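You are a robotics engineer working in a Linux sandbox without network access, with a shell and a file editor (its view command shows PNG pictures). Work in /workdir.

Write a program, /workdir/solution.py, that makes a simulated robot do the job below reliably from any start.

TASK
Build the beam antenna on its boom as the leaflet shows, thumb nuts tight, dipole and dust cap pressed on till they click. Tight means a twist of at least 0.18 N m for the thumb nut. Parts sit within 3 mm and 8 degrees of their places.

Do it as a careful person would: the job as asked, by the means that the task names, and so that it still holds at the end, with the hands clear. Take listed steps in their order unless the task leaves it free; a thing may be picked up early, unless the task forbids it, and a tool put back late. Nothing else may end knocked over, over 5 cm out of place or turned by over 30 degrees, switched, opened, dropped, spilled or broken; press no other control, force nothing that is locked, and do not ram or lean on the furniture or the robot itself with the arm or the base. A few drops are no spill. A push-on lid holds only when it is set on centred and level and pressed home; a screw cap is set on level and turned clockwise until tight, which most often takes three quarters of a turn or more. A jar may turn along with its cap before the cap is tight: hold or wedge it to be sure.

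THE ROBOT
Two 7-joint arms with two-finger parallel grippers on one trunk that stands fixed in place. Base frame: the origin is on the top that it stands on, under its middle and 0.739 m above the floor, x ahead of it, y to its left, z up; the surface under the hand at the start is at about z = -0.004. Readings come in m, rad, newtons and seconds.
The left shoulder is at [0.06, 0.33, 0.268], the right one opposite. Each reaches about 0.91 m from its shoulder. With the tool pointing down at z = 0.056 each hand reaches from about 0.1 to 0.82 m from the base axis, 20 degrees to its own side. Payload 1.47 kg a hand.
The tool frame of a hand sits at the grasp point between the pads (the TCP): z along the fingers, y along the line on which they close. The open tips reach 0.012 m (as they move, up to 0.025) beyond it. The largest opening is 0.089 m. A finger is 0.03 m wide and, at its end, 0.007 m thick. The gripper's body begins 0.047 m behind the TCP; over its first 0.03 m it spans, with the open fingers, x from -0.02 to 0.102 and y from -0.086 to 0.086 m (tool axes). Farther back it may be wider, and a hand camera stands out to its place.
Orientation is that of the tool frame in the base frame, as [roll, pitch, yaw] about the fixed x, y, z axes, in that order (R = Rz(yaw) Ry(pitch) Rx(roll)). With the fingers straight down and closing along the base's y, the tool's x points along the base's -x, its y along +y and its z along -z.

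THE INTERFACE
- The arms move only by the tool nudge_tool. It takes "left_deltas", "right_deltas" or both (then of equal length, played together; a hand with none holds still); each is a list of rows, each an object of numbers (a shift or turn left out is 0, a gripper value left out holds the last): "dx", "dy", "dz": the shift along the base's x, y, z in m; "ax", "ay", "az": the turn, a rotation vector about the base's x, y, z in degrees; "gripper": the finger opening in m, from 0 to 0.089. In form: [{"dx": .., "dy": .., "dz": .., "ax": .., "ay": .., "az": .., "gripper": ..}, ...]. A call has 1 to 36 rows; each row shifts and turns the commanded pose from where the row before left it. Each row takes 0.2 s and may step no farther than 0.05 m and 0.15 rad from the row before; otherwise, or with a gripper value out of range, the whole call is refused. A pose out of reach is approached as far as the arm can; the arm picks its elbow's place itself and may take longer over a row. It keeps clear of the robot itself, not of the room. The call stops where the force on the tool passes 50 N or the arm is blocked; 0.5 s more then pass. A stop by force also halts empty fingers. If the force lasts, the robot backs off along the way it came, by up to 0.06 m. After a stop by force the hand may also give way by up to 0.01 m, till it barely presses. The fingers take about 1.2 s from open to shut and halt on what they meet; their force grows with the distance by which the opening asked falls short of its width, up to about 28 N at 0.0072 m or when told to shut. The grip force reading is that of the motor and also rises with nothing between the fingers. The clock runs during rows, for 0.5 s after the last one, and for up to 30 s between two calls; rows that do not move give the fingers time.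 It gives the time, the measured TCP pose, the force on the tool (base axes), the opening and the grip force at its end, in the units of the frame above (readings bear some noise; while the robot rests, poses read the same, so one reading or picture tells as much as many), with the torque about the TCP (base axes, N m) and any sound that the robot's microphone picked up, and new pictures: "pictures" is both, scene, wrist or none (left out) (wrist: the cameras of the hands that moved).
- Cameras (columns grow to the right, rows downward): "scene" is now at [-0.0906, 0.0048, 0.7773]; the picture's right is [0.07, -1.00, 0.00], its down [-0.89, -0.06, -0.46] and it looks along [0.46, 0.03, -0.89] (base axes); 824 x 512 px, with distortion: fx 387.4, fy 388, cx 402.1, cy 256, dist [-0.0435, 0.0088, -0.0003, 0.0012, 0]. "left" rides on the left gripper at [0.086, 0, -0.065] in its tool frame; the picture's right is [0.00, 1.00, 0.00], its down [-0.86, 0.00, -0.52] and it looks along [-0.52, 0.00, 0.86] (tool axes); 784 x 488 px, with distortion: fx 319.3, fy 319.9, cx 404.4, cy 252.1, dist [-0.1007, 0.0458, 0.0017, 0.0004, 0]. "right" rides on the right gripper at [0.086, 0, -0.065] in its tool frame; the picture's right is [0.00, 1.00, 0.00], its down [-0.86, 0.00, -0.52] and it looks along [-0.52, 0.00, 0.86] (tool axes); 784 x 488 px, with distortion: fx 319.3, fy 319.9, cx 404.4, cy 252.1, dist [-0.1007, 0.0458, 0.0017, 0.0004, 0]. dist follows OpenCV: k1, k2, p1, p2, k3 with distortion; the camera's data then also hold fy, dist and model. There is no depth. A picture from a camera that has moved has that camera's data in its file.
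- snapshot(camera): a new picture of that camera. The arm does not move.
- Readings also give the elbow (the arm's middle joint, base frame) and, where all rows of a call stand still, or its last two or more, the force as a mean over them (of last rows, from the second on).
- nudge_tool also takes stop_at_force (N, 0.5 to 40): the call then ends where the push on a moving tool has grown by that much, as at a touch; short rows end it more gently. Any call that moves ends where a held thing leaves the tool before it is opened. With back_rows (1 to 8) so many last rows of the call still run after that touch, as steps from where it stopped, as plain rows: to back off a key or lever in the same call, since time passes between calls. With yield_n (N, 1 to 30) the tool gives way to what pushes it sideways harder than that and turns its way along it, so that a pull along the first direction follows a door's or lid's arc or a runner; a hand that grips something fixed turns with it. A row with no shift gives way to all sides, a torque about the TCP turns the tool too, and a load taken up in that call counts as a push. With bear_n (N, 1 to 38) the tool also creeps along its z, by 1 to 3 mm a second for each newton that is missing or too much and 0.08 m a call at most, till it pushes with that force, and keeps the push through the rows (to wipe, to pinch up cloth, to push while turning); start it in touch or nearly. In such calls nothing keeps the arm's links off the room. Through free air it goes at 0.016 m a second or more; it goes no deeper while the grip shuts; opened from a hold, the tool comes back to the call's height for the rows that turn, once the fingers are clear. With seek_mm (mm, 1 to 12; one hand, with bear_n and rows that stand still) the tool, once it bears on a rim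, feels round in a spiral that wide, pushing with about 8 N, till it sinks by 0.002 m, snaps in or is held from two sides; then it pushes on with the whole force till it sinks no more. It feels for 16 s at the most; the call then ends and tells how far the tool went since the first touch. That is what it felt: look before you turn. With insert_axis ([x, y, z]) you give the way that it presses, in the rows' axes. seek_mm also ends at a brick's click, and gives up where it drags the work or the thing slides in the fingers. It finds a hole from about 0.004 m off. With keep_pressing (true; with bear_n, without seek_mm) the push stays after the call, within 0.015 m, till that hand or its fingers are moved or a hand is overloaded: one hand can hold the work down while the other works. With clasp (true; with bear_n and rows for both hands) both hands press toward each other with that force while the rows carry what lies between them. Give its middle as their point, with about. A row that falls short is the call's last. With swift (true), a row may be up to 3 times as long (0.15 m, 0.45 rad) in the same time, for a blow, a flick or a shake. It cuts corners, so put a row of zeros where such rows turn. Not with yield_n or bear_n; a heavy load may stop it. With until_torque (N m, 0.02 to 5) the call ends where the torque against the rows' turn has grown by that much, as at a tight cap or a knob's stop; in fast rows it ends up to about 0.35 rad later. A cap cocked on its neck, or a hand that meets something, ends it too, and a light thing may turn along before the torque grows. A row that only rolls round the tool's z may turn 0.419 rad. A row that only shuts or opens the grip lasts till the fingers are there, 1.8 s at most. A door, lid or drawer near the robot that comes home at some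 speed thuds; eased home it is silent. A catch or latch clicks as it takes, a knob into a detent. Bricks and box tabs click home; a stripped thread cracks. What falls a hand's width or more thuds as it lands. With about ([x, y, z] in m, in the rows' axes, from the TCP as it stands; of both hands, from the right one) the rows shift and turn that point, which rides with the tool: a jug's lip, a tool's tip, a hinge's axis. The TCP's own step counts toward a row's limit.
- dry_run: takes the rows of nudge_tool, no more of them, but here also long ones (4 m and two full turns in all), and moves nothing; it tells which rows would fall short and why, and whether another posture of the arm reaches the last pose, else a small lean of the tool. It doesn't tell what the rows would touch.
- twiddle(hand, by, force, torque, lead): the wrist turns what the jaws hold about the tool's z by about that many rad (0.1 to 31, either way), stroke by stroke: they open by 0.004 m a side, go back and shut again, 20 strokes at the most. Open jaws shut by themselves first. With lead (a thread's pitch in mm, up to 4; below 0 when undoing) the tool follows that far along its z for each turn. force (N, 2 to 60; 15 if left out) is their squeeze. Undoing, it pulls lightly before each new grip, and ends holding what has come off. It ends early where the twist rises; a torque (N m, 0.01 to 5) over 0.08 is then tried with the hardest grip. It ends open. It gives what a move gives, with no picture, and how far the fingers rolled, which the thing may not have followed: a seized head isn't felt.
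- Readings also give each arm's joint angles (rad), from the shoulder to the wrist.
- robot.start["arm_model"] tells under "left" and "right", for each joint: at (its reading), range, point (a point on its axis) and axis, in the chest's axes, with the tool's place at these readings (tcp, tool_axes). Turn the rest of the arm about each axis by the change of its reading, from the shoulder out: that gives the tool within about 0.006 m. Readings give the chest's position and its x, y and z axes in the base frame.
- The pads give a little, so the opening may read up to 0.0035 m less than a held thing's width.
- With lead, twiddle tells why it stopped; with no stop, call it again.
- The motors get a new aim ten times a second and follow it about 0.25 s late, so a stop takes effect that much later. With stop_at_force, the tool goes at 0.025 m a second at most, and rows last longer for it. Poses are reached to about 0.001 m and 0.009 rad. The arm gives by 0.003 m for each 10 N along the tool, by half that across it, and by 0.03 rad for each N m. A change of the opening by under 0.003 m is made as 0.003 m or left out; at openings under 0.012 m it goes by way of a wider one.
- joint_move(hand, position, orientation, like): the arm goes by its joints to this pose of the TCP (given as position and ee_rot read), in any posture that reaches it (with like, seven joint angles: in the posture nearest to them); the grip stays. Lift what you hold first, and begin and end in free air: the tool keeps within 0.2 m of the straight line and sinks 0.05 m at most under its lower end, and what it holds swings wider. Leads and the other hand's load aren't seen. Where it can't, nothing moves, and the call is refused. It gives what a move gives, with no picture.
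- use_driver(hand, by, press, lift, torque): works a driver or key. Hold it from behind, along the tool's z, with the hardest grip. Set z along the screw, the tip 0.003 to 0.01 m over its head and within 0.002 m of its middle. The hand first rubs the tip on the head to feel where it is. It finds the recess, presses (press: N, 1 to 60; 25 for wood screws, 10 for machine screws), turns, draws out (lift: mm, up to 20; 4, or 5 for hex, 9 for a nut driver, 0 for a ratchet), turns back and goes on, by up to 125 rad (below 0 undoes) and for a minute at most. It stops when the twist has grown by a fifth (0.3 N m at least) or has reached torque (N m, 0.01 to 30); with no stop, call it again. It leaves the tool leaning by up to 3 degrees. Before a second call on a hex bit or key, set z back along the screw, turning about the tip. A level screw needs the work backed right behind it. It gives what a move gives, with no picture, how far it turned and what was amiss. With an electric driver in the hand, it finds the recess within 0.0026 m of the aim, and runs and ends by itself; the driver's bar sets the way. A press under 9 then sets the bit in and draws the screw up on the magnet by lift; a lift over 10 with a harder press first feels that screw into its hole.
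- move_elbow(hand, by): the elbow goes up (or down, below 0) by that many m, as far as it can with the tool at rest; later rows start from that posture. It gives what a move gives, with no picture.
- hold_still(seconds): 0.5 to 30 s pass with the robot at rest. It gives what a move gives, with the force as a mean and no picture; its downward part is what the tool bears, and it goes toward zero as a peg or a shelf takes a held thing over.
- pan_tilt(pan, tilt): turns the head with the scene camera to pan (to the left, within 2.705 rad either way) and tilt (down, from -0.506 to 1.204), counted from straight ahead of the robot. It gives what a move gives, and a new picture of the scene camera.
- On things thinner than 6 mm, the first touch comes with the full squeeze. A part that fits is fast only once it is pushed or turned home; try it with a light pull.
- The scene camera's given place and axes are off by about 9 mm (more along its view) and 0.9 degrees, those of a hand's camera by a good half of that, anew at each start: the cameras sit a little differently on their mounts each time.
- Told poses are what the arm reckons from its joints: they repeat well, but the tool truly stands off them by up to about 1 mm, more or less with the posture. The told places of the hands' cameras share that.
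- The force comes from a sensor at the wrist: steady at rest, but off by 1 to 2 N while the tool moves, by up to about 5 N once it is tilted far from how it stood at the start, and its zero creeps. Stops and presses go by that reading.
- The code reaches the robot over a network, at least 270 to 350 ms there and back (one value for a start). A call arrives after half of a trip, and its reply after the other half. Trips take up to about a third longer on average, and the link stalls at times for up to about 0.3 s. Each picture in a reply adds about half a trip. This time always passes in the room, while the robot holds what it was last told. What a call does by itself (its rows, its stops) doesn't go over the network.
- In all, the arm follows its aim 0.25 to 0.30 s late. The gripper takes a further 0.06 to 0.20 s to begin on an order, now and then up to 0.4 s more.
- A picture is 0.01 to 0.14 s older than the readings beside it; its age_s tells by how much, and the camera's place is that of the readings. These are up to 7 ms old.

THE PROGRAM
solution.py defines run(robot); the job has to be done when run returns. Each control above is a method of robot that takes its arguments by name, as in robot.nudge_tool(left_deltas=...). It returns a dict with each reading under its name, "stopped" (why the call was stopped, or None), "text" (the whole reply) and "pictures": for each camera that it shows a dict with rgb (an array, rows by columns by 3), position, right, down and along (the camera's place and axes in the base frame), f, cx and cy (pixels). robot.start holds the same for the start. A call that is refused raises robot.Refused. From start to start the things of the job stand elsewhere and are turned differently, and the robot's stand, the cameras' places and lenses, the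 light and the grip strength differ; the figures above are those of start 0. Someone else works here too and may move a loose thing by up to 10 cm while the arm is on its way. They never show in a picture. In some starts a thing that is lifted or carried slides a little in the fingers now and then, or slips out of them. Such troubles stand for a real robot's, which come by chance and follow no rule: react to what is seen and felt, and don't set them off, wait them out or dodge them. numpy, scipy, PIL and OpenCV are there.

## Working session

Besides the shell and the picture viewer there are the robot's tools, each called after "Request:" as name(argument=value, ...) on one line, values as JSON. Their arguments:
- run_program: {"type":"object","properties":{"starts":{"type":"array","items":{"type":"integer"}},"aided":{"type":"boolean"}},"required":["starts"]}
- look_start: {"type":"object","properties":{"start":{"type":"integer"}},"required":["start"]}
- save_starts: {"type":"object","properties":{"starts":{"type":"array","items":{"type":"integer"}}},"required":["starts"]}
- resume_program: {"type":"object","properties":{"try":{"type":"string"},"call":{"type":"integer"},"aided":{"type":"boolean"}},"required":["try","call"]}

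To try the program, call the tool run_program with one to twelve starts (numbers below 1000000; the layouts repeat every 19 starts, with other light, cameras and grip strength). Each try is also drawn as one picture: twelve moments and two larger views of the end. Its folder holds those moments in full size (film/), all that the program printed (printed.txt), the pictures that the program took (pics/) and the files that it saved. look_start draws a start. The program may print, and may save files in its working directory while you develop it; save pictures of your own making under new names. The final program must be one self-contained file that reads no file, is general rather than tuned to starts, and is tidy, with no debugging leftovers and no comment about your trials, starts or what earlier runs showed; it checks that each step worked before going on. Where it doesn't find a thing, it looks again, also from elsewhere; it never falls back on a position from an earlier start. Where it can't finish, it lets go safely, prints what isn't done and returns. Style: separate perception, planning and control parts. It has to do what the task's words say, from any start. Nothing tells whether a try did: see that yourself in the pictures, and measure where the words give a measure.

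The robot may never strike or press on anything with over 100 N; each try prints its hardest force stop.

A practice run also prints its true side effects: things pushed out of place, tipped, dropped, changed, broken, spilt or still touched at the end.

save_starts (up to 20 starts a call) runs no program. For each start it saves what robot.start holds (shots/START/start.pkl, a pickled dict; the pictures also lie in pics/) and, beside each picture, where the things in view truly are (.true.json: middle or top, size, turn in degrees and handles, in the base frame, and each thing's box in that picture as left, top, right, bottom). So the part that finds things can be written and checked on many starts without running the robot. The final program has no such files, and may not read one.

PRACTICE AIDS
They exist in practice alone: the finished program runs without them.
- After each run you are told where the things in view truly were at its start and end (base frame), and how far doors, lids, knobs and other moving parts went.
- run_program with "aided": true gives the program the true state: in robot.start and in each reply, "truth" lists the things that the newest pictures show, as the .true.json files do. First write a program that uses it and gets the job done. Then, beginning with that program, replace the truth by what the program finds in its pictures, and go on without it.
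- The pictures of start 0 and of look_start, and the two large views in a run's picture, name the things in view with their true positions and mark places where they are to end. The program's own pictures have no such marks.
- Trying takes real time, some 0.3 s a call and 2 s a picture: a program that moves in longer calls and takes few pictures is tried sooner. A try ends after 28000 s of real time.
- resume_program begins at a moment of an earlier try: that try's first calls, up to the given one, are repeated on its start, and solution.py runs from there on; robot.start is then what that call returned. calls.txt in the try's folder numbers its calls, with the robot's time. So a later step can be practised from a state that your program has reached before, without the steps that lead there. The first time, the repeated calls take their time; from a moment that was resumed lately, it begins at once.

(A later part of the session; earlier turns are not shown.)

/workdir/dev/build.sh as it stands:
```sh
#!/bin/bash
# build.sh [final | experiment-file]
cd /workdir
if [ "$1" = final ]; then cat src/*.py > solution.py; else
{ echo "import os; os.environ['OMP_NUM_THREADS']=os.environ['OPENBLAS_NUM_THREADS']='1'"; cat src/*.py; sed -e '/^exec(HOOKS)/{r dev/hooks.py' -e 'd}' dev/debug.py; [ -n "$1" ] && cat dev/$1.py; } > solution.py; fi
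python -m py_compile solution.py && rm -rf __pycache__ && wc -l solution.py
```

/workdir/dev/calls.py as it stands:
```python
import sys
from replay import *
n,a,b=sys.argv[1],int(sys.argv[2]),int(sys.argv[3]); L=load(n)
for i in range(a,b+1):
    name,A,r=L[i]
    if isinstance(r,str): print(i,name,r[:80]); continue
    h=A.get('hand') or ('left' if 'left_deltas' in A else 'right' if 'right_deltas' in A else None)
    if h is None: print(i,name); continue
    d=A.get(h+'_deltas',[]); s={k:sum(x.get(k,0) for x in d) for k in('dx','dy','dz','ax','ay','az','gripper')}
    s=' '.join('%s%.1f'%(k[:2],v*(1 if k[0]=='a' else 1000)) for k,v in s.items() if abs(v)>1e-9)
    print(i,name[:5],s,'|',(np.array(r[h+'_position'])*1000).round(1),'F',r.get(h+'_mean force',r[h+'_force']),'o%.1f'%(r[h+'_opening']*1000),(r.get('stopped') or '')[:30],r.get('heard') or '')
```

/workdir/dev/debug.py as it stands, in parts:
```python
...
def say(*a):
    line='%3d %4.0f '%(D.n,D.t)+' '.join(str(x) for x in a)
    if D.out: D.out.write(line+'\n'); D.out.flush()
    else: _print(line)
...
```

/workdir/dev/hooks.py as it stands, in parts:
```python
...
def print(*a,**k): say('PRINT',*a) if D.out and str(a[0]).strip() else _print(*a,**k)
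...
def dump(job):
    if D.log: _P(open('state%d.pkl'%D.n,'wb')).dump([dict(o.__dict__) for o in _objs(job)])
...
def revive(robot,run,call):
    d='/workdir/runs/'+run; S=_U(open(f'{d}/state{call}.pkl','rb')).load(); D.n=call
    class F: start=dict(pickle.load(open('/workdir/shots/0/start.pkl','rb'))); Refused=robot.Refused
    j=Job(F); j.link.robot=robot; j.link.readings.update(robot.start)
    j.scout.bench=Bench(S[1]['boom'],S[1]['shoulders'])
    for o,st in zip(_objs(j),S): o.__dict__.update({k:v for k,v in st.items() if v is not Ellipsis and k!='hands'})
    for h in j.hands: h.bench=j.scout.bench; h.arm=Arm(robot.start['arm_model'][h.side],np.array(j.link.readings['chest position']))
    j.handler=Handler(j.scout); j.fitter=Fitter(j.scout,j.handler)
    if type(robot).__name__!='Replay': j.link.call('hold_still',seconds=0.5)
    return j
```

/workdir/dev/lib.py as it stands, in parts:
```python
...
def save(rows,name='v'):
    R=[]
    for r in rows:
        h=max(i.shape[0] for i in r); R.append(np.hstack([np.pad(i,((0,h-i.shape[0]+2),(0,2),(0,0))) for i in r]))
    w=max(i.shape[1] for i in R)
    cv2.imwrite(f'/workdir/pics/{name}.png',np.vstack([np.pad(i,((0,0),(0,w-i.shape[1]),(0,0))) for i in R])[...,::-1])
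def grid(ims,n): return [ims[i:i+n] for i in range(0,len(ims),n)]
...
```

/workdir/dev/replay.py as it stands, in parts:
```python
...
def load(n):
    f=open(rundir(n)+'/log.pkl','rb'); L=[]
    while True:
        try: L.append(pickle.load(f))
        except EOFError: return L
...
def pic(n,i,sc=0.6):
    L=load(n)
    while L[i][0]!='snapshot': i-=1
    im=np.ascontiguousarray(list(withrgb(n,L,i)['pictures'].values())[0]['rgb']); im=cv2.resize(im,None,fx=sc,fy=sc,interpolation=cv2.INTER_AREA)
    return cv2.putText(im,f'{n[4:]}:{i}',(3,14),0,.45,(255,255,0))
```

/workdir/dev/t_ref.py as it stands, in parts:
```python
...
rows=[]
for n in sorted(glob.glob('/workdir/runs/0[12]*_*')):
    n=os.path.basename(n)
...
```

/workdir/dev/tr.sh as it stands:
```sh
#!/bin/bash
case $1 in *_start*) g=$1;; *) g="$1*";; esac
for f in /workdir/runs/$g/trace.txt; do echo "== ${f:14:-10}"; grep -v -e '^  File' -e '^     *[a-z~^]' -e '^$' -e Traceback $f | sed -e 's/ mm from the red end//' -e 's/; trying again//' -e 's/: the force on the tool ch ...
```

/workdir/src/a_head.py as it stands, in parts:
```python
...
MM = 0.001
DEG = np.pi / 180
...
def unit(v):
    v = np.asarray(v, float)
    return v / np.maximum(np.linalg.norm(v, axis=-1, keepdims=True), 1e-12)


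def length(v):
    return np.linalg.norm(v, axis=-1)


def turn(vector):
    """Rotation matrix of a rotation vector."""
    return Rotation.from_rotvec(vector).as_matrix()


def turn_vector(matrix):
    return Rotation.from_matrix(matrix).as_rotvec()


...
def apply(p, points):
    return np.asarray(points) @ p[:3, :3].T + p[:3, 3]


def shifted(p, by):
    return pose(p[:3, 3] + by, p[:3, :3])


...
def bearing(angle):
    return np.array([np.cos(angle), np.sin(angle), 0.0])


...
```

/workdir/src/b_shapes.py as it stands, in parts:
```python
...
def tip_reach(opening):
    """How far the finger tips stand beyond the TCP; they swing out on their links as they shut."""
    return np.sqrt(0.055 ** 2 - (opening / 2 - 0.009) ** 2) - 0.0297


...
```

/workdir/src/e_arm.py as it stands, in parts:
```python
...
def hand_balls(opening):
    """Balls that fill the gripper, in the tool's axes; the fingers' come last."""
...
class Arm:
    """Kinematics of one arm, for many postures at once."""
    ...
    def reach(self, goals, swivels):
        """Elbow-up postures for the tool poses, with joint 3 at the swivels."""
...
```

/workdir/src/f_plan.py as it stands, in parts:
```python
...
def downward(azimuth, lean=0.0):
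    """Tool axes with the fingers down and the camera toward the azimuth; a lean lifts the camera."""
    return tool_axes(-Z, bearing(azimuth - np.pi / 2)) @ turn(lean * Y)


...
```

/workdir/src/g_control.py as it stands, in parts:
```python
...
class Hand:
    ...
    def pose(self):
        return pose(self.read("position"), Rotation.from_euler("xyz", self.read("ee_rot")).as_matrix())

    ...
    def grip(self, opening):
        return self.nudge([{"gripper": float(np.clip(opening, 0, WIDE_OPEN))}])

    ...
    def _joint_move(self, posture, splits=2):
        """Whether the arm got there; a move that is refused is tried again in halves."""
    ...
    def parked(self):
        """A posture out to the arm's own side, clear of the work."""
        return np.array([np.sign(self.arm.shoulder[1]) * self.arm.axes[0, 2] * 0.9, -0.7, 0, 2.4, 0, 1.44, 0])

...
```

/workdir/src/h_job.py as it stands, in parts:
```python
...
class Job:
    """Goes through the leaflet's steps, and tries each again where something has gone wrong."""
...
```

View /workdir/pics/v.png

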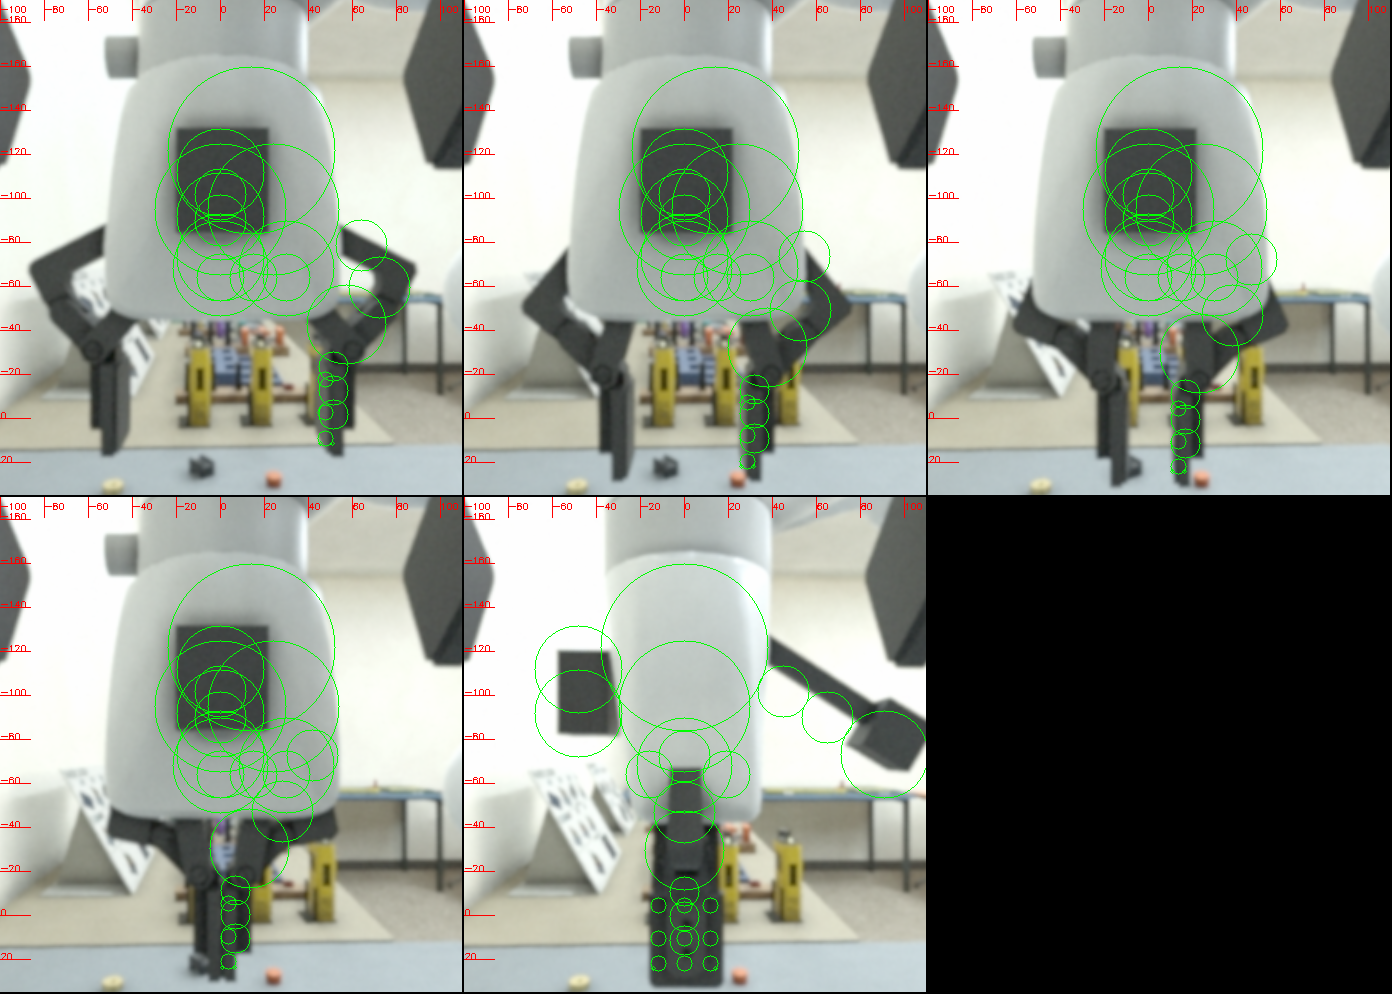

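```bash
cd /workdir/dev; W=160 ./tr.sh 022_start45 944 1100; python calls.py 022_start45 958 981 | grep -v -e hold_ -e snap;  python calls.py 021_start26 404 411 | grep -v -e hold_ -e snap; cat > t.py <<'EOF'
from replay import *
n='022_start45'
save(grid([pic(n,i,0.7) for i in (965,976,1013,1092)],2))
EOF
python t.py
```

```text
== 022_start45
944 2148 on_seat 0.9 err [0.5 0.1 0.8] yaw 83.0 tilt 0
944 2148 ## build dust cap 106
952 2164 identify dust cap [109.8 -261.5 8.0 | -0.0 -0.0 174.1] 0.95 err [-0.2 0.5 1. ] yaw -126.0 tilt 0
961 2185 identify dust cap [109.9 -262.6 6.9 | 0.0 0.0 172.8] 0.93 err [-0.1 -0.6 -0.1] yaw -126.0 tilt 0
961 2185 take left grip(w21 lean30 c3.5) slant 30 spare 16
980 2214 PRINT the fingers missed the dust cap
988 2230 identify dust cap [110.3 -261.3 8.1 | -0.0 -0.0 126.2] 0.95 err [0.3 0.7 1.1] yaw -126.0 tilt 0
997 2249 identify dust cap [110.4 -262.3 7.5 | 0.0 0.0 147.9] 0.92 err [ 0.4 -0.3 0.5] yaw -126.0 tilt 0
997 2249 take left grip(w21 lean30 c3.3) slant 30 spare 16
1017 2280 PRINT the fingers missed the dust cap
1026 2298 identify dust cap [110.3 -261.4 8.1 | -0.0 0.0 167.7] 0.94 err [0.3 0.6 1.1] yaw -126.0 tilt 0
1035 2318 identify dust cap [110.6 -261.9 7.7 | 0.0 0.0 169.9] 0.94 err [0.6 0.1 0.7] yaw -126.0 tilt 0
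1035 2318 take left grip(w21 lean30 c3.5) slant 30 spare 16
1054 2345 PRINT the fingers missed the dust cap
1063 2364 identify dust cap [109.9 -261.6 7.1 | -0.0 -0.0 124.5] 0.95 err [-0.1 0.4 0.1] yaw -126.0 tilt 0
1072 2383 identify dust cap [110.4 -262.2 7.7 | -0.0 -0.0 173.2] 0.93 err [ 0.4 -0.2 0.7] yaw -126.0 tilt 0
1072 2383 take left grip(w21 lean30 c3.3) slant 30 spare 16
1092 2415 PRINT the fingers missed the dust cap
1093 2418 PRINT the left arm has no clear way
1094 2421 PRINT the left arm has no clear way
1095 2424 PRINT the left arm has no clear way
1096 2428 PRINT the left arm has no clear way
1097 2431 PRINT Stopped: the left arm has no clear way.
1097 2431 PRINT Not done: dust cap 106
1097 2431 END cpu 113
959 joint  | [ 168.1 -167.   135.5] F [0.1, 0.3, 0.7] o88.9  
962 nudge gr37.0 | [ 167.1 -167.7  135.5] F [0.08, 0.19, 0.9] o36.7  
963 joint  | [ 127.8 -238.2   73.6] F [0.0, 0.2, 1.0] o36.7  
966 nudge dx-14.2 dy-19.9 dz-43.1 ax-0.0 ay-0.1 az-1.3 | [ 121.8 -247.    54. ] F [-0.1, 0.2, 1.3] o36.7  
967 nudge dx-8.0 dy-11.0 dz-24.0 az-0.5 | [ 121.8 -246.9   54.1] F [0.0, 0.3, 1.2] o36.7  
968 nudge dx-8.0 dy-11.0 dz-24.0 az-0.5 | [ 121.8 -246.9   54.1] F [-0.1, 0.3, 1.1] o36.7  
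969 nudge dx-8.0 dy-11.0 dz-24.0 az-0.5 | [ 121.8 -246.9   54.1] F [0.2, 0.4, 0.9] o36.7  
970 nudge dx-8.0 dy-11.0 dz-24.0 az-0.5 | [ 121.8 -246.9   54.1] F [-0.2, 0.6, 1.4] o36.7  
973 nudge dx-8.0 dy-11.0 dz-23.0 az-1.5 | [ 121.8 -246.9   54.1] F [0.0, 0.5, 1.0] o36.7  
974 nudge dx-8.0 dy-11.0 dz-23.0 az-1.5 | [ 121.8 -246.9   54.1] F [0.0, 0.4, 1.1] o36.7  
975 nudge dx-8.0 dy-11.0 dz-23.0 az-1.5 | [ 121.8 -246.9   54.1] F [0.2, 0.5, 1.4] o36.7  
976 nudge dx-8.0 dy-11.0 dz-23.0 az-1.5 | [ 121.8 -246.9   54.1] F [0.0, 0.5, 1.1] o36.7  
977 nudge gr11.0 | [ 121.8 -246.9   54.1] F [0.04, 0.37, 1.16] o10.8  
978 nudge gr37.0 | [ 121.8 -246.9   54.1] F [0.02, 0.38, 1.16] o36.7  
979 nudge dx6.0 dy8.7 dz19.5 ax-0.1 ay-0.1 az0.5 | [ 127.9 -239.3   74.2] F [-0.1, 0.2, 0.9] o36.7  
981 joint  | [323.5 330.  263.9] F [0.2, 0.4, 0.6] o36.7  
404 nudge dy-17.0 dz-30.0 az-1.5 | [ 110.1 -237.8   60.5] F [0.0, -0.3, 0.3] o36.7  
405 nudge dy-17.0 dz-30.0 az-1.5 | [ 110.1 -237.8   60.5] F [0.0, -0.3, 0.6] o36.7  
406 nudge dy-17.0 dz-30.0 az-1.5 | [ 110.1 -237.8   60.5] F [0.1, -0.4, 0.4] o36.7  
407 nudge dy-17.0 dz-30.0 az-1.5 | [ 110.1 -237.8   60.5] F [0.0, -0.3, 0.4] o36.7  
408 nudge gr11.0 | [ 110.2 -237.8   60.4] F [0.02, -0.11, 0.51] o10.8  
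409 nudge gr37.0 | [ 110.1 -237.8   60.4] F [-0.02, -0.07, 0.51] o36.7  
410 nudge dx-0.2 dy7.4 dz12.6 ax0.0 ay-0.0 az0.7 | [ 109.8 -230.2   73.2] F [0.3, -0.2, 0.1] o36.7  
```

View /workdir/pics/v.png

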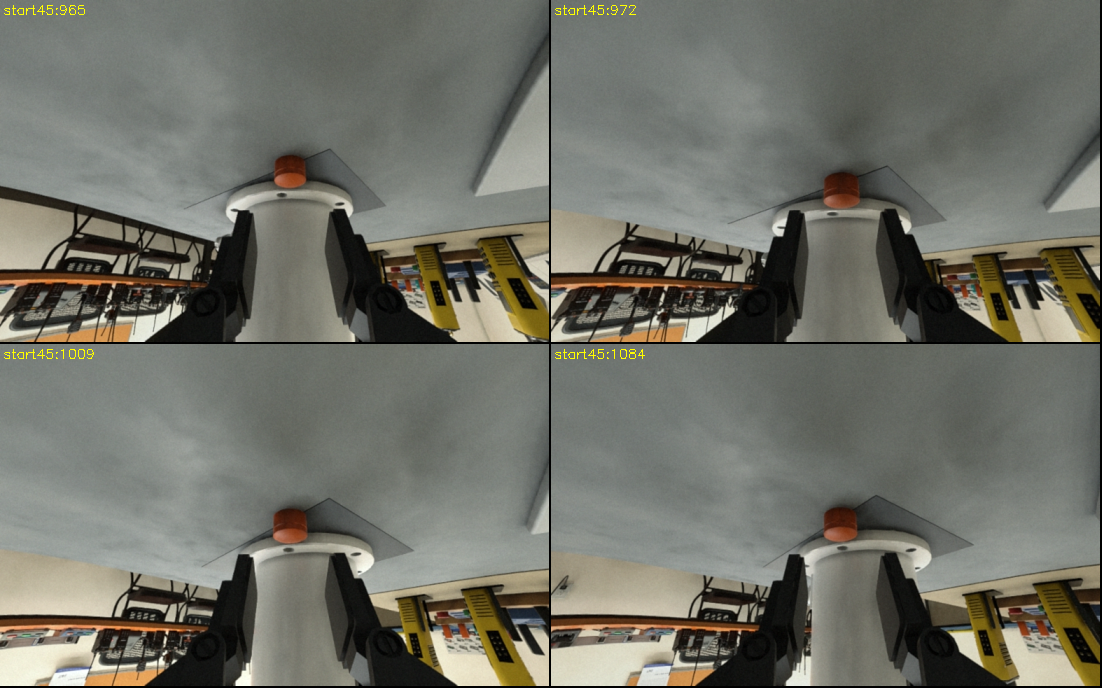

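```bash
cd /workdir/dev; cat > t.py <<'EOF'
from replay import *
import re,collections
for n,i in (('022_start45',966),('022_start45',967),('021_start26',404)):
    r=load(n)[i][2]; print([l for l in r['text'].split('\n') if not l.startswith(('left_','right_','chest','head'))], [k for k in r if not k.startswith(('left','right'))])
C=collections.defaultdict(list)
for d in sorted(glob.glob('/workdir/runs/0[12]*')):
    n=os.path.basename(d)
    if not os.path.exists(d+'/log.pkl'): continue
    for i,l in enumerate(load(n)):
        t=l[2] if isinstance(l[2],str) else l[2].get('text','')
        for x in t.split('\n'):
            if x and not x.startswith(('left_','right_','chest','head','time','stops so')): C[re.sub(r'[-0-9.]+|left|right','#',x)[:230]].append((n[:3]+n[9:],i))
for k,v in C.items(): print(len(v),v[-1],k)
EOF
python t.py
```

```text
['time_s: 2195.7', "left hand out of reach, approached as far as the arm can: row 6 (row 6: the arm would meet the robot's body; short by 0.005 m and 0.0 rad)", "left joints allow a turn about the tool's z of: [0.0, -0.349]"] ['stopped', 'text', 'time_s', 'chest position', 'chest axes', 'head pan, tilt', 'truth', 'pictures']
['time_s: 2196.8', "left hand out of reach, approached as far as the arm can: row 1 (row 1: the arm would meet the robot's body; short by 0.009 m and 0.0 rad)", "left joints allow a turn about the tool's z of: [0.0, -0.349]"] ['stopped', 'text', 'time_s', 'chest position', 'chest axes', 'head pan, tilt', 'truth', 'pictures']
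['time_s: 723.0', "right hand out of reach, approached as far as the arm can: row 1 (row 1: the arm would meet the robot's body; short by 0.009 m and 0.0 rad)", "right joints allow a turn about the tool's z of: [0.698, 0.0]"] ['stopped', 'text', 'time_s', 'chest position', 'chest axes', 'head pan, tilt', 'truth', 'pictures']
6562 ('02349', 18) taken
13294 ('02349', 15) # joints allow a turn about the tool's z of: [#, #]
219 ('02253', 753) fingers rolled: #
219 ('02253', 753) strokes: #
73 ('02253', 753) stopped: the twist at the wrist rose to the torque asked for
45 ('02253', 878) heard: snap
194 ('02253', 868) stopped in row # (# hand): the force on the tool changed by as much as was asked; the commanded pose now lies on the row's line, as far along as the tool got
14 ('02245', 430) stopped in row # (# hand): the held thing # the tool; the commanded pose is now the measured one
17 ('02250', 697) stopped (# hand): the held thing # the tool; the commanded pose is now the measured one
64 ('02248', 302) # hand out of reach, approached as far as the arm can: row # (row #: the arm would meet the robot's body; short by # m and # rad)
5 ('02251', 416) stopped in row # (# hand): the force on the tool passed its limit at # N (the readings are from after the stop); the commanded pose is now the measured one
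87 ('02253', 838) joint_move was refused: it found no way there; nothing moved
7 ('02244', 745) heard: thud
1 ('02021', 249) heard: pop
1 ('02242', 97) # hand out of reach, approached as far as the arm can: row # (row #: the arm is stretched; short by # m and # rad)
1 ('02243', 337) stopped (# hand): the force on the tool passed its limit at # N (the readings are from after the stop); the commanded pose is now the measured one
```

```bash
cd /workdir/dev; cat > t.py <<'EOF'
from replay import *
import re,collections
for d in sorted(glob.glob('/workdir/runs/0[12]*')):
    n=os.path.basename(d); last=None
    if not os.path.exists(d+'/log.pkl'): continue
    for i,l in enumerate(load(n)):
        if isinstance(l[2],str): continue
        for x in l[2].get('text','').split('\n'):
            if 'out of reach' in x:
                h=x.split()[0]; R=l[2]; T=pose(R[h+'_position'],Rotation.from_euler('xyz',R[h+'_ee_rot']).as_matrix())
                if last is not None and length(T[:3,3]-last)<0.001: continue
                last=T[:3,3]; c=min(([.06,y] for y in(.33,-.33)),key=lambda c:length(last[:2]-c)); u=unit(last[:2]-c)
                print(n,i,h,(last/MM).round(),'r %.1f'%(length(last[:2]-c)/MM),'z.u %.2f x.u %.2f'%(T[:2,2]@u,T[:2,0]@u),'op',R[h+'_opening'],np.round(R[h+'_joint angles'],2),x[-75:-20])
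EOF
python t.py; W=150 ./tr.sh 022_start48 196 430 | grep -v -e on_seat -e hole
```

```text
018_start1 703 right [ 194. -391.   28.] r 147.4 z.u 0.05 x.u 0.05 op 0.042 [-1.19 -0.15 -0.02  3.03  0.7   0.97 -2.9 ] (row 11: the arm would meet the robot's body; short by 
020_start21 132 right [ 176. -363.   53.] r 121.1 z.u -0.46 x.u -0.46 op 0.0372 [ 0.18 -0.26 -1.01  2.89  0.08  1.13 -2.79]  (row 3: the arm would meet the robot's body; short by 
021_start26 397 right [ 110. -238.   60.] r 104.8 z.u -0.43 x.u 0.76 op 0.0367 [ 2.09 -0.79 -0.96  3.02 -0.67  1.35  0.3 ]  (row 4: the arm would meet the robot's body; short by 
022_start42 97 right [347. 205. 126.] r 313.0 z.u 0.27 x.u -0.46 op 0.0416 [ 1.19  1.25  0.    0.36 -0.28  1.97 -0.58]  arm can: row 4 (row 4: the arm is stretched; short by 
022_start45 966 left [ 122. -247.   54.] r 103.5 z.u -0.50 x.u 0.87 op 0.0367 [0.95 0.52 0.48 2.08 0.6  0.3  1.7 ]  (row 6: the arm would meet the robot's body; short by 
022_start45 1003 left [ 127. -246.   62.] r 106.9 z.u -0.49 x.u 0.86 op 0.0367 [0.91 0.54 0.49 2.01 0.53 0.45 1.59]  (row 4: the arm would meet the robot's body; short by 
022_start45 1040 left [ 123. -247.   56.] r 104.6 z.u -0.50 x.u 0.87 op 0.0367 [0.93 0.53 0.49 2.06 0.57 0.34 1.67]  (row 6: the arm would meet the robot's body; short by 
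022_start45 1078 left [ 130. -247.   63.] r 108.1 z.u -0.49 x.u 0.84 op 0.0371 [0.89 0.55 0.49 1.98 0.5  0.52 1.53]  (row 4: the arm would meet the robot's body; short by 
022_start48 292 left [149. 247.  51.] r 121.7 z.u -0.24 x.u 0.25 op 0.028 [ 0.06 -0.22  0.02  2.97  0.42  1.13  0.21]  (row 8: the arm would meet the robot's body; short by 
== 022_start48
197 318 identify saddle [572.4 -374.7 10.2 | -0.0 -0.0 -127.5] 0.79 err [0.4 0.3 0.2] yaw 53.0 tilt 0
197 318 take right grip(w30 lean30 c3.3) slant 30 spare 16
210 340 inspect [ 0.1 0.1 -0. ] sup 0.50 open 30.0 err [ 0.4 1.2 -0.7] yaw 53.0 tilt 0
215 346 inspect [ 0. 0.1 -0. ] sup 0.51 open 30.0 err [-0.2 0.3 -0.7] yaw 96.0 tilt 0
230 369 ## build red element 31
237 382 identify red element [164.7 169.9 19.5 | 0.0 0.0 -63.5] 0.91 err [ 0.7 -0.1 -1.5] yaw -63.0 tilt 0
246 400 identify red element [163.7 169.7 20.2 | 0.0 0.0 -63.0] 0.93 err [-0.3 -0.3 -0.8] yaw -63.0 tilt 0
246 400 take right grip(w12 lean0 c0.2) slant 0 spare 16
258 419 inspect [ 0. -0.1 -0. ] sup 0.73 open 12.0 err [-0.5 0.1 -1. ] yaw -63.0 tilt 0
264 427 inspect [ 0. -0.1 -0. ] sup 0.77 open 12.0 err [-0.7 0.1 -1.2] yaw -84.0 tilt 0
280 450 ## build gold element 186
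287 464 identify gold element [130.9 237.6 20.8 | 0.0 0.0 -63.4] 0.92 err [ 0.9 0.6 -0.2] yaw -63.0 tilt 0
287 464 take left grip(w12 lean45 c3.7) slant 45 spare 16
307 493 inspect SLID [-4.8 6. -0.2] sup 0.58 open 12.0 err [-6.2 -2.8 -0.9] yaw -63.0 tilt 0
307 493 ## put_down left
311 504 > {'stop_at_force': 3} z32.9 F [-0.6, -0.7, 0.0] stopped in row 12 (left hand) TOUCH
320 518 identify gold element [386.8 135.6 2.1 | 0.0 0.0 -38.9] 0.96 err [-0.2 -0.4 -0.9] yaw -38.0 tilt 0
320 518 take left grip(w12 lean0 c0.5) slant 0 spare 16
334 542 inspect [-0.1 -0.1 -0. ] sup 0.72 open 12.0 err [-0.6 -0.7 -0.9] yaw -39.0 tilt 0
339 550 inspect [-0.1 -0.1 0. ] sup 0.74 open 12.0 err [-0.9 -0.9 -0.4] yaw -84.0 tilt 0
356 574 ## build green element 271
363 586 identify green element [181.9 135.7 20.5 | 0.0 0.0 -63.5] 0.95 err [-0.1 -0.3 -0.5] yaw -63.0 tilt 0
372 608 identify green element [180.9 135.6 20.1 | -0.0 0.0 -63.0] 0.93 err [-1.1 -0.4 -0.9] yaw -63.0 tilt 0
372 608 take right grip(w12 lean0 c1.1) slant 0 spare 16
385 628 inspect [-0.1 -0.1 -0. ] sup 0.84 open 12.0 err [-0.8 0.4 -0.7] yaw -63.0 tilt 0
390 636 inspect [-0.1 -0.1 0. ] sup 0.73 open 12.0 err [-0.5 0.7 -1. ] yaw -84.0 tilt 0
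406 660 ## build blue element 356
413 674 identify blue element [147.5 203.8 20.0 | 0.0 0.0 -63.5] 0.92 err [ 0.5 0.8 -1. ] yaw -63.0 tilt 0
413 674 take left grip(w12 lean45 c3.7) slant 45 spare 16
427 699 inspect [0. 0. 0.] sup 0.56 open 12.0 err [ 0.1 0.7 -0.6] yaw -63.0 tilt 0
427 699 ## put_down left
427 699 !! put_down left TROUBLE there is no place to lay the blue element down
428 701 PRINT there is no place to lay the blue element down
428 701 ## put_down left
428 701 !! put_down left TROUBLE there is no place to lay the blue element down
429 703 PRINT there is no place to lay the blue element down
429 703 ## put_down left
429 703 !! put_down left TROUBLE there is no place to lay the blue element down
430 705 PRINT there is no place to lay the blue element down
430 705 ## put_down left
430 705 !! put_down left TROUBLE there is no place to lay the blue element down
```

```bash
cd /workdir/dev; cat > x_guard.py <<'EOF'
import re
def experiment(robot):
    job=Job(robot); L,R=job.hands; out=[]
    def go(h,q): h._joint_move(q)
    go(L,L.parked()); go(R,R.parked())
    def row(a,b):
        return dict(zip(("dx","dy","dz","ax","ay","az"),np.r_[b[:3,3]-a[:3,3],turn_vector(b[:3,:3]@a[:3,:3].T)/DEG].tolist()))
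    def probe(h,T,u,tag):
        for step in (0.004,0.0005):
            mid=pose(h.pose[:3,3],T[:3,:3]); 
            rows=[row(h.pose,mid),row(mid,T)]+[row(T,shifted(T,step*u))]*34
            r=robot.dry_run(**{h.side+'_deltas':rows}); t=r['text']
            if len(out)<2: say(t,list(r))
            m=re.search(r'row (\d+): ([^;]*);',t)
            if not m or int(m.group(1))<3: out.append((tag,h.side,h.opening,None,t,h.posture,h.other.posture)); return
            T=shifted(T,(int(m.group(1))-3-(step>0.001))*step*u)
        out.append((tag,h.side,h.opening,T,m.group(2),h.posture,h.other.posture))
    c=np.array([0.06,-0.33,0]); u=bearing(54*DEG)
    for h in (L,R):
        for roll in (0,90,180):
            A0=downward(54*DEG)
            q,ok=h.arm.reach(pose(c+0.25*u+0.16*Z,A0@turn(-15*DEG*Y)@turn(roll*DEG*Z))[None],np.zeros(1)); go(h,q[0])
            for op in (0.021,0.06):
                h.grip(op)
                for lean in (0,15,30,45,60):
                    for z in (0.015,0.06,0.12):
                        A=A0@turn(-lean*DEG*Y)
                        if A[:,2]@u>0.01: A=A0@turn(lean*DEG*Y)
                        A=A@turn(roll*DEG*Z)
                        probe(h,pose(c+0.2*u+z*Z-tip_reach(op)*A[:,2],A),-u,(roll,lean,z))
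        go(h,h.parked())
    pickle.dump(out,open('probe.pkl','wb'))
EOF
./build.sh x_guard
```

```text
2377 solution.py
```

Request:
run_program(starts=[45], aided=true)

```text
start 45: the program ran to its end; ended at 173 s after 376 calls; force stops 0; side effects: none; picture: runs/024_start45/film.png
truly, at the start (base frame, m): element saddle middle [0.112, -0.059, 0.011], turned -101.0 degrees; red element middle [0.481, 0.357, 0.022], turned -117.0 degrees; element saddle middle [0.41, -0.419, 0.019], turned -163.0 degrees; gold element middle [0.515, 0.425, 0.022], turned -117.0 degrees; element saddle middle [0.258, -0.508, 0.011], turned 138.0 degrees; green element middle [0.464, 0.323, 0.022], turned -117.0 degrees; element saddle middle [0.451, -0.08, 0.011], turned 161.0 degrees; blue element middle [0.498, 0.391, 0.022], turned -117.0 degrees; thumb nut middle [0.061, -0.217, 0.007], turned -20.0 degrees; thumb nut middle [0.426, -0.175, 0.007], turned -57.0 degrees; thumb nut middle [0.425, -0.49, 0.007], turned 62.0 degrees; thumb nut middle [0.266, -0.241, 0.015], turned -119.0 degrees; loop dipole middle [0.444, 0.282, 0.03], turned -117.0 degrees; dust cap middle [0.11, -0.262, 0.007], turned -126.0 degrees; element rest middle [0.477, 0.349, 0.01], turned -117.0 degrees; antenna boom middle [0.351, 0.008, 0.048], turned -97.0 degrees
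truly, at the end (base frame, m): element saddle middle [0.112, -0.059, 0.011], turned -101.0 degrees; red element middle [0.481, 0.357, 0.022], turned -117.0 degrees; element saddle middle [0.41, -0.419, 0.019], turned -163.0 degrees; gold element middle [0.515, 0.425, 0.022], turned -117.0 degrees; element saddle middle [0.258, -0.508, 0.011], turned 138.0 degrees; green element middle [0.464, 0.323, 0.022], turned -117.0 degrees; element saddle middle [0.451, -0.08, 0.011], turned 161.0 degrees; blue element middle [0.498, 0.391, 0.022], turned -117.0 degrees; thumb nut middle [0.061, -0.217, 0.007], turned -20.0 degrees; thumb nut middle [0.426, -0.175, 0.007], turned -57.0 degrees; thumb nut middle [0.425, -0.49, 0.007], turned 62.0 degrees; thumb nut middle [0.266, -0.241, 0.015], turned -119.0 degrees; loop dipole middle [0.444, 0.282, 0.03], turned -117.0 degrees; dust cap middle [0.11, -0.262, 0.007], turned -126.0 degrees; steward radio middle [0.254, -0.715, 0.078], turned -95.0 degrees; steward radio middle [0.145, -0.701, 0.078], turned -99.0 degrees
```

```bash
cd /workdir/dev; head -c 1500 ../runs/024*/trace.txt; cat > t_guard.py <<'EOF'
from replay import *
O=pickle.load(open('/workdir/runs/024_start45/probe.pkl','rb')); s=load('024_start45')[0][2]
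arms={h:Arm(s['arm_model'][h],np.array(s['chest position'])) for h in('left','right')}
line={}
for tag,h,op,T,why_,q0,qo in O:
    k=(h[0],tag[0],round(op*1000),tag[1])
    if T is None: line.setdefault(k,[]).append('--'+why_[40:70].replace('\n',' ')); continue
    B=hand_balls(op); m=apply(T,B[:,:3]); r=length(m[:,:2]-[.06,-.33])-B[:,3]; i=r.argmin(); f=r[-32:].argmin()-32
    line.setdefault(k,[]).append('f%3.0f@%3.0f b%2d %3.0f@%3.0f %s'%(r[f]/MM,m[f,2]/MM,r[:-32].argmin(),r[:-32].min()/MM,m[r[:-32].argmin(),2]/MM,why_[-6:]))
print()
for k,v in line.items(): print(*k,' | '.join(v))
EOF
python t_guard.py
```

```text
  4   13 left hand would fall short: row 7, 8, 9, 10, 11, 12, 13, 14, 15, 16, 17, 18, 19, 20, 21, 22, 23, 24, 25, 26, 27, 28, 29, 30, 31, 32, 33, 34, 35, 36 (row 7: the arm would meet the other arm; short by 0.004 m and 0.0 rad; no clear posture reaches the last pose from here) ['stopped', 'text', 'left hand would fall short', 'truth', 'pictures']
  4   13 left hand would fall short: row 19, 20, 21, 22, 23, 24, 25, 26, 27, 28, 29, 30, 31, 32, 33, 34, 35, 36 (row 19: the arm would meet the other arm; short by 0.003 m and 0.0 rad; no clear posture reaches the last pose from here; it does with the tool turned by [0.157, 0.209, 0.0] rad about the base axes) ['stopped', 'text', 'left hand would fall short', 'truth', 'pictures']
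  4   13 left hand would fall short: row 7, 8, 9, 10, 11, 12, 13, 14, 15, 16, 17, 18, 19, 20, 21, 22, 23, 24, 25, 26, 27, 28, 29, 30, 31, 32, 33, 34, 35, 36 (row 7: the arm would meet the other arm; short by 0.005 m and 0.0 rad; no clear posture reaches the last pose from here) ['stopped', 'text', 'left hand would fall short', 'truth', 'pictures']
  4   13 left hand would fall short: row 17, 18, 19, 20, 21, 22, 23, 24, 25, 26, 27, 28, 29, 30, 31, 32, 33, 34, 35, 36 (row 17: the arm would meet the other arm; short by 0.003 m and 0.0 rad; no clear posture reaches the last pose from here; it does with the tool turned by [0.157, 0.209, 0.0] rad about the base axes) ['stopped', 'text', 'left hand would fall short', 'truth', 'pictures']
 22  173 END cpu 1

l 0 21 0 f165@ 19 b 8 112@152 er arm | f166@ 64 b 8 113@197 er arm | f176@124 b 8 123@257 er arm
l 0 21 15 f 92@ 20 b 9  70@141 er arm | f105@ 65 b 9  83@186 er arm | f140@125 b 9 118@246 er arm
l 0 21 30 f 70@ 23 b 9  79@141 s body | f 77@ 68 b 9  86@186 s body | f109@128 b 9 119@246 er arm
l 0 21 45 f 69@ 26 b24 102@ 54 s body | f 77@ 71 b24 109@ 99 s body | f 78@131 b24 111@159 er arm
l 0 21 60 f 69@ 28 b24 107@ 43 s body | f 76@ 73 b24 114@ 88 s body | f 65@133 b24 103@148 s body
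l 0 60 0 f167@ 19 b 8 112@148 er arm | f169@ 64 b 8 113@193 er arm | f177@124 b 8 121@253 er arm
l 0 60 15 f 97@ 20 b 9  69@137 er arm | f109@ 65 b 9  82@182 er arm | f143@125 b 9 117@242 er arm
l 0 60 30 f 74@ 23 b 9  75@137 s body | f 80@ 68 b 9  81@182 s body | f113@128 b 9 116@242 er arm
l 0 60 45 f 73@ 26 b 9 103@129 s body | f 80@ 71 b 9 110@174 s body | f 84@131 b 9 114@234 er arm
l 0 60 60 f 73@ 28 b24 111@ 43 s body | f 80@ 73 b24 117@ 88 s body | f 68@133 b24 105@148 s body
l 90 21 0 f156@ 29 b25 121@113 er arm | f160@ 74 b25 125@158 er arm | f173@134 b25 138@218 er arm
l 90 21 15 f 91@ 33 b23  79@ 95 s body | f114@ 78 b23 101@140 er arm | f129@138 b23 116@200 er arm
l 90 21 30 f 77@ 36 b23  81@ 97 s body | f 77@ 81 b23  81@142 s body | f101@141 b23 105@202 er arm
l 90 21 45 f 75@ 28 b24  90@ 71 s body | f 76@ 73 b24  91@116 s body | f 71@133 b24  87@176 er arm
l 90 21 60 f 73@ 29 b24  98@ 63 s body | f 76@ 74 b24 101@108 s body | f 64@134 b24  90@168 s body
l 90 60 0 f136@ 29 b23 108@ 87 er arm | f137@ 74 b23 109@132 er arm | f153@134 b23 125@192 er arm
l 90 60 15 f 81@ 38 b23  68@100 s body | f 93@ 83 b23  81@145 er arm | f110@143 b23  98@205 er arm
l 90 60 30 f 76@ 46 b23  80@107 s body | f 75@ 91 b23  79@152 s body | f107@151 b23 111@212 er arm
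l 90 60 45 f 75@ 42 b24  90@ 85 s body | f 75@ 87 b24  90@130 s body | f 90@147 b24 105@190 er arm
l 90 60 60 f 75@ 46 b24 101@ 80 s body | f 74@ 91 b24 100@125 s body | f 66@151 b24  91@185 s body
l 180 21 0 f166@ 19 b20  69@113 er arm | f167@ 64 b20  71@158 er arm | -- 5, 6, 7, 8, 9, 10, 11, 12, 13
l 180 21 15 f125@ 20 b20  57@133 s body | -- 5, 6, 7, 8, 9, 10, 11, 12, 13 | -- 5, 6, 7, 8, 9, 10, 11, 12, 13
l 180 21 30 f 90@ 23 b20  52@146 s body | -- 5, 6, 7, 8, 9, 10, 11, 12, 13 | f163@128 b20 126@251 er arm
l 180 21 45 f 69@ 26 b20  64@149 s body | -- 5, 6, 7, 8, 9, 10, 11, 12, 13 | f127@131 b20 122@254 er arm
l 180 21 60 f 69@ 28 b20  95@143 s body | f 77@ 73 b20 103@188 s body | f 93@133 b20 119@248 er arm
l 180 60 0 f168@ 19 b20  69@109 er arm | f169@ 64 b20  70@154 er arm | -- 5, 6, 7, 8, 9, 10, 11, 12, 13
l 180 60 15 f130@ 20 b20  57@129 s body | -- 5, 6, 7, 8, 9, 10, 11, 12, 13 | -- 6, 7, 8, 9, 10, 11, 12, 13, 1
l 180 60 30 f 96@ 23 b20  52@142 s body | -- 5, 6, 7, 8, 9, 10, 11, 12, 13 | f167@128 b20 125@247 er arm
l 180 60 45 f 73@ 26 b20  58@146 s body | -- 5, 6, 7, 8, 9, 10, 11, 12, 13 | f132@131 b20 121@251 er arm
l 180 60 60 f 72@ 28 b20  88@141 s body | f 80@ 73 b20  97@186 s body | f100@133 b20 118@246 er arm
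r 0 21 0 f152@ 18 b 8  99@152 ulder) | f131@ 63 b 8  78@197 ulder) | f105@123 b 8  52@257 s body
r 0 21 15 f 74@ 20 b 9  51@141 ulder) | f 76@ 65 b 9  53@186 s body | f 71@125 b 9  48@246 s body
r 0 21 30 f 70@ 23 b 9  79@141 s body | f 76@ 68 b 9  85@186 s body | f 64@128 b 9  73@246 s body
r 0 21 45 f 69@ 26 b24 101@ 54 s body | f 76@ 71 b24 109@ 99 s body | f 65@131 b24  97@159 s body
r 0 21 60 f 68@ 28 b24 106@ 42 s body | f 76@ 73 b24 114@ 87 s body | f 64@133 b24 102@147 s body
r 0 60 0 f157@ 19 b 8 101@148 ulder) | f137@ 61 b 8  80@193 ulder) | f113@121 b 8  55@253 s body
r 0 60 15 f 83@ 20 b 9  54@137 ulder) | f 80@ 65 b 9  51@182 s body | f 77@125 b 9  47@242 s body
r 0 60 30 f 74@ 23 b 9  74@137 s body | f 79@ 68 b 9  80@182 s body | f 67@128 b 9  67@242 s body
r 0 60 45 f 73@ 26 b 9 102@129 s body | f 79@ 71 b 9 109@174 s body | f 67@131 b 9  96@234 s body
r 0 60 60 f 72@ 28 b24 110@ 43 s body | f 79@ 73 b24 117@ 88 s body | f 67@133 b24 104@148 s body
r 90 21 0 f142@ 29 b25 107@113 ulder) | f122@ 74 b25  87@158 ulder) | f102@134 b25  67@218 s body
r 90 21 15 f 90@ 33 b23  78@ 94 s body | f 85@ 78 b23  72@139 s body | f 82@138 b23  70@199 s body
r 90 21 30 f 76@ 36 b23  80@ 97 s body | f 76@ 81 b23  80@142 s body | f 65@141 b23  69@202 s body
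r 90 21 45 f 75@ 28 b24  90@ 70 s body | f 75@ 73 b24  90@115 s body | f 64@132 b24  79@175 s body
r 90 21 60 f 73@ 29 b24  98@ 63 s body | f 75@ 74 b24 100@108 s body | f 64@134 b24  89@168 s body
r 90 60 0 f126@ 29 b23  98@ 87 ulder) | f105@ 74 b23  77@132 ulder) | f 97@134 b23  69@192 s body
r 90 60 15 f 80@ 38 b23  68@100 s body | f 79@ 83 b23  67@145 s body | f 75@143 b23  63@205 s body
r 90 60 30 f 76@ 46 b23  80@106 s body | f 75@ 91 b23  79@151 s body | f 64@151 b23  68@211 s body
r 90 60 45 f 75@ 42 b24  90@ 84 s body | f 75@ 87 b24  90@129 s body | f 64@146 b24  79@189 s body
r 90 60 60 f 75@ 46 b24 101@ 80 s body | f 73@ 91 b24  99@125 s body | f 63@151 b24  89@185 s body
r 180 21 0 --, 5, 6, 7, 8, 9, 10, 11, 12, 1 | f170@ 63 b20  74@158 s body | f147@123 b20  51@218 s body
r 180 21 15 f125@ 20 b20  56@133 s body | f126@ 65 b20  58@178 s body | f125@125 b20  56@238 s body
r 180 21 30 f 89@ 23 b20  51@146 s body | f 87@ 68 b20  49@191 s body | f 90@128 b20  52@251 s body
r 180 21 45 f 69@ 26 b20  63@149 s body | f 76@ 71 b20  71@194 s body | --2: the arm would meet the robo
r 180 21 60 f 68@ 28 b20  94@143 s body | f 76@ 73 b20 102@188 s body | --
r 180 60 0 --, 5, 6, 7, 8, 9, 10, 11, 12, 1 | f175@ 64 b20  77@154 s body | f151@124 b20  52@214 s body
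r 180 60 15 f129@ 20 b20  56@129 s body | f130@ 65 b20  57@174 s body | f128@125 b20  55@234 s body
r 180 60 30 -- | f 94@ 68 b20  50@187 s body | f 97@128 b20  53@247 s body
r 180 60 45 f 72@ 26 b20  58@146 s body | f 79@ 71 b20  65@191 s body | --24, 25, 26, 27, 28, 29, 30, 31
r 180 60 60 f 72@ 28 b20  89@141 s body | f 79@ 73 b20  96@186 s body | f102@133 b20 121@246 s body
```

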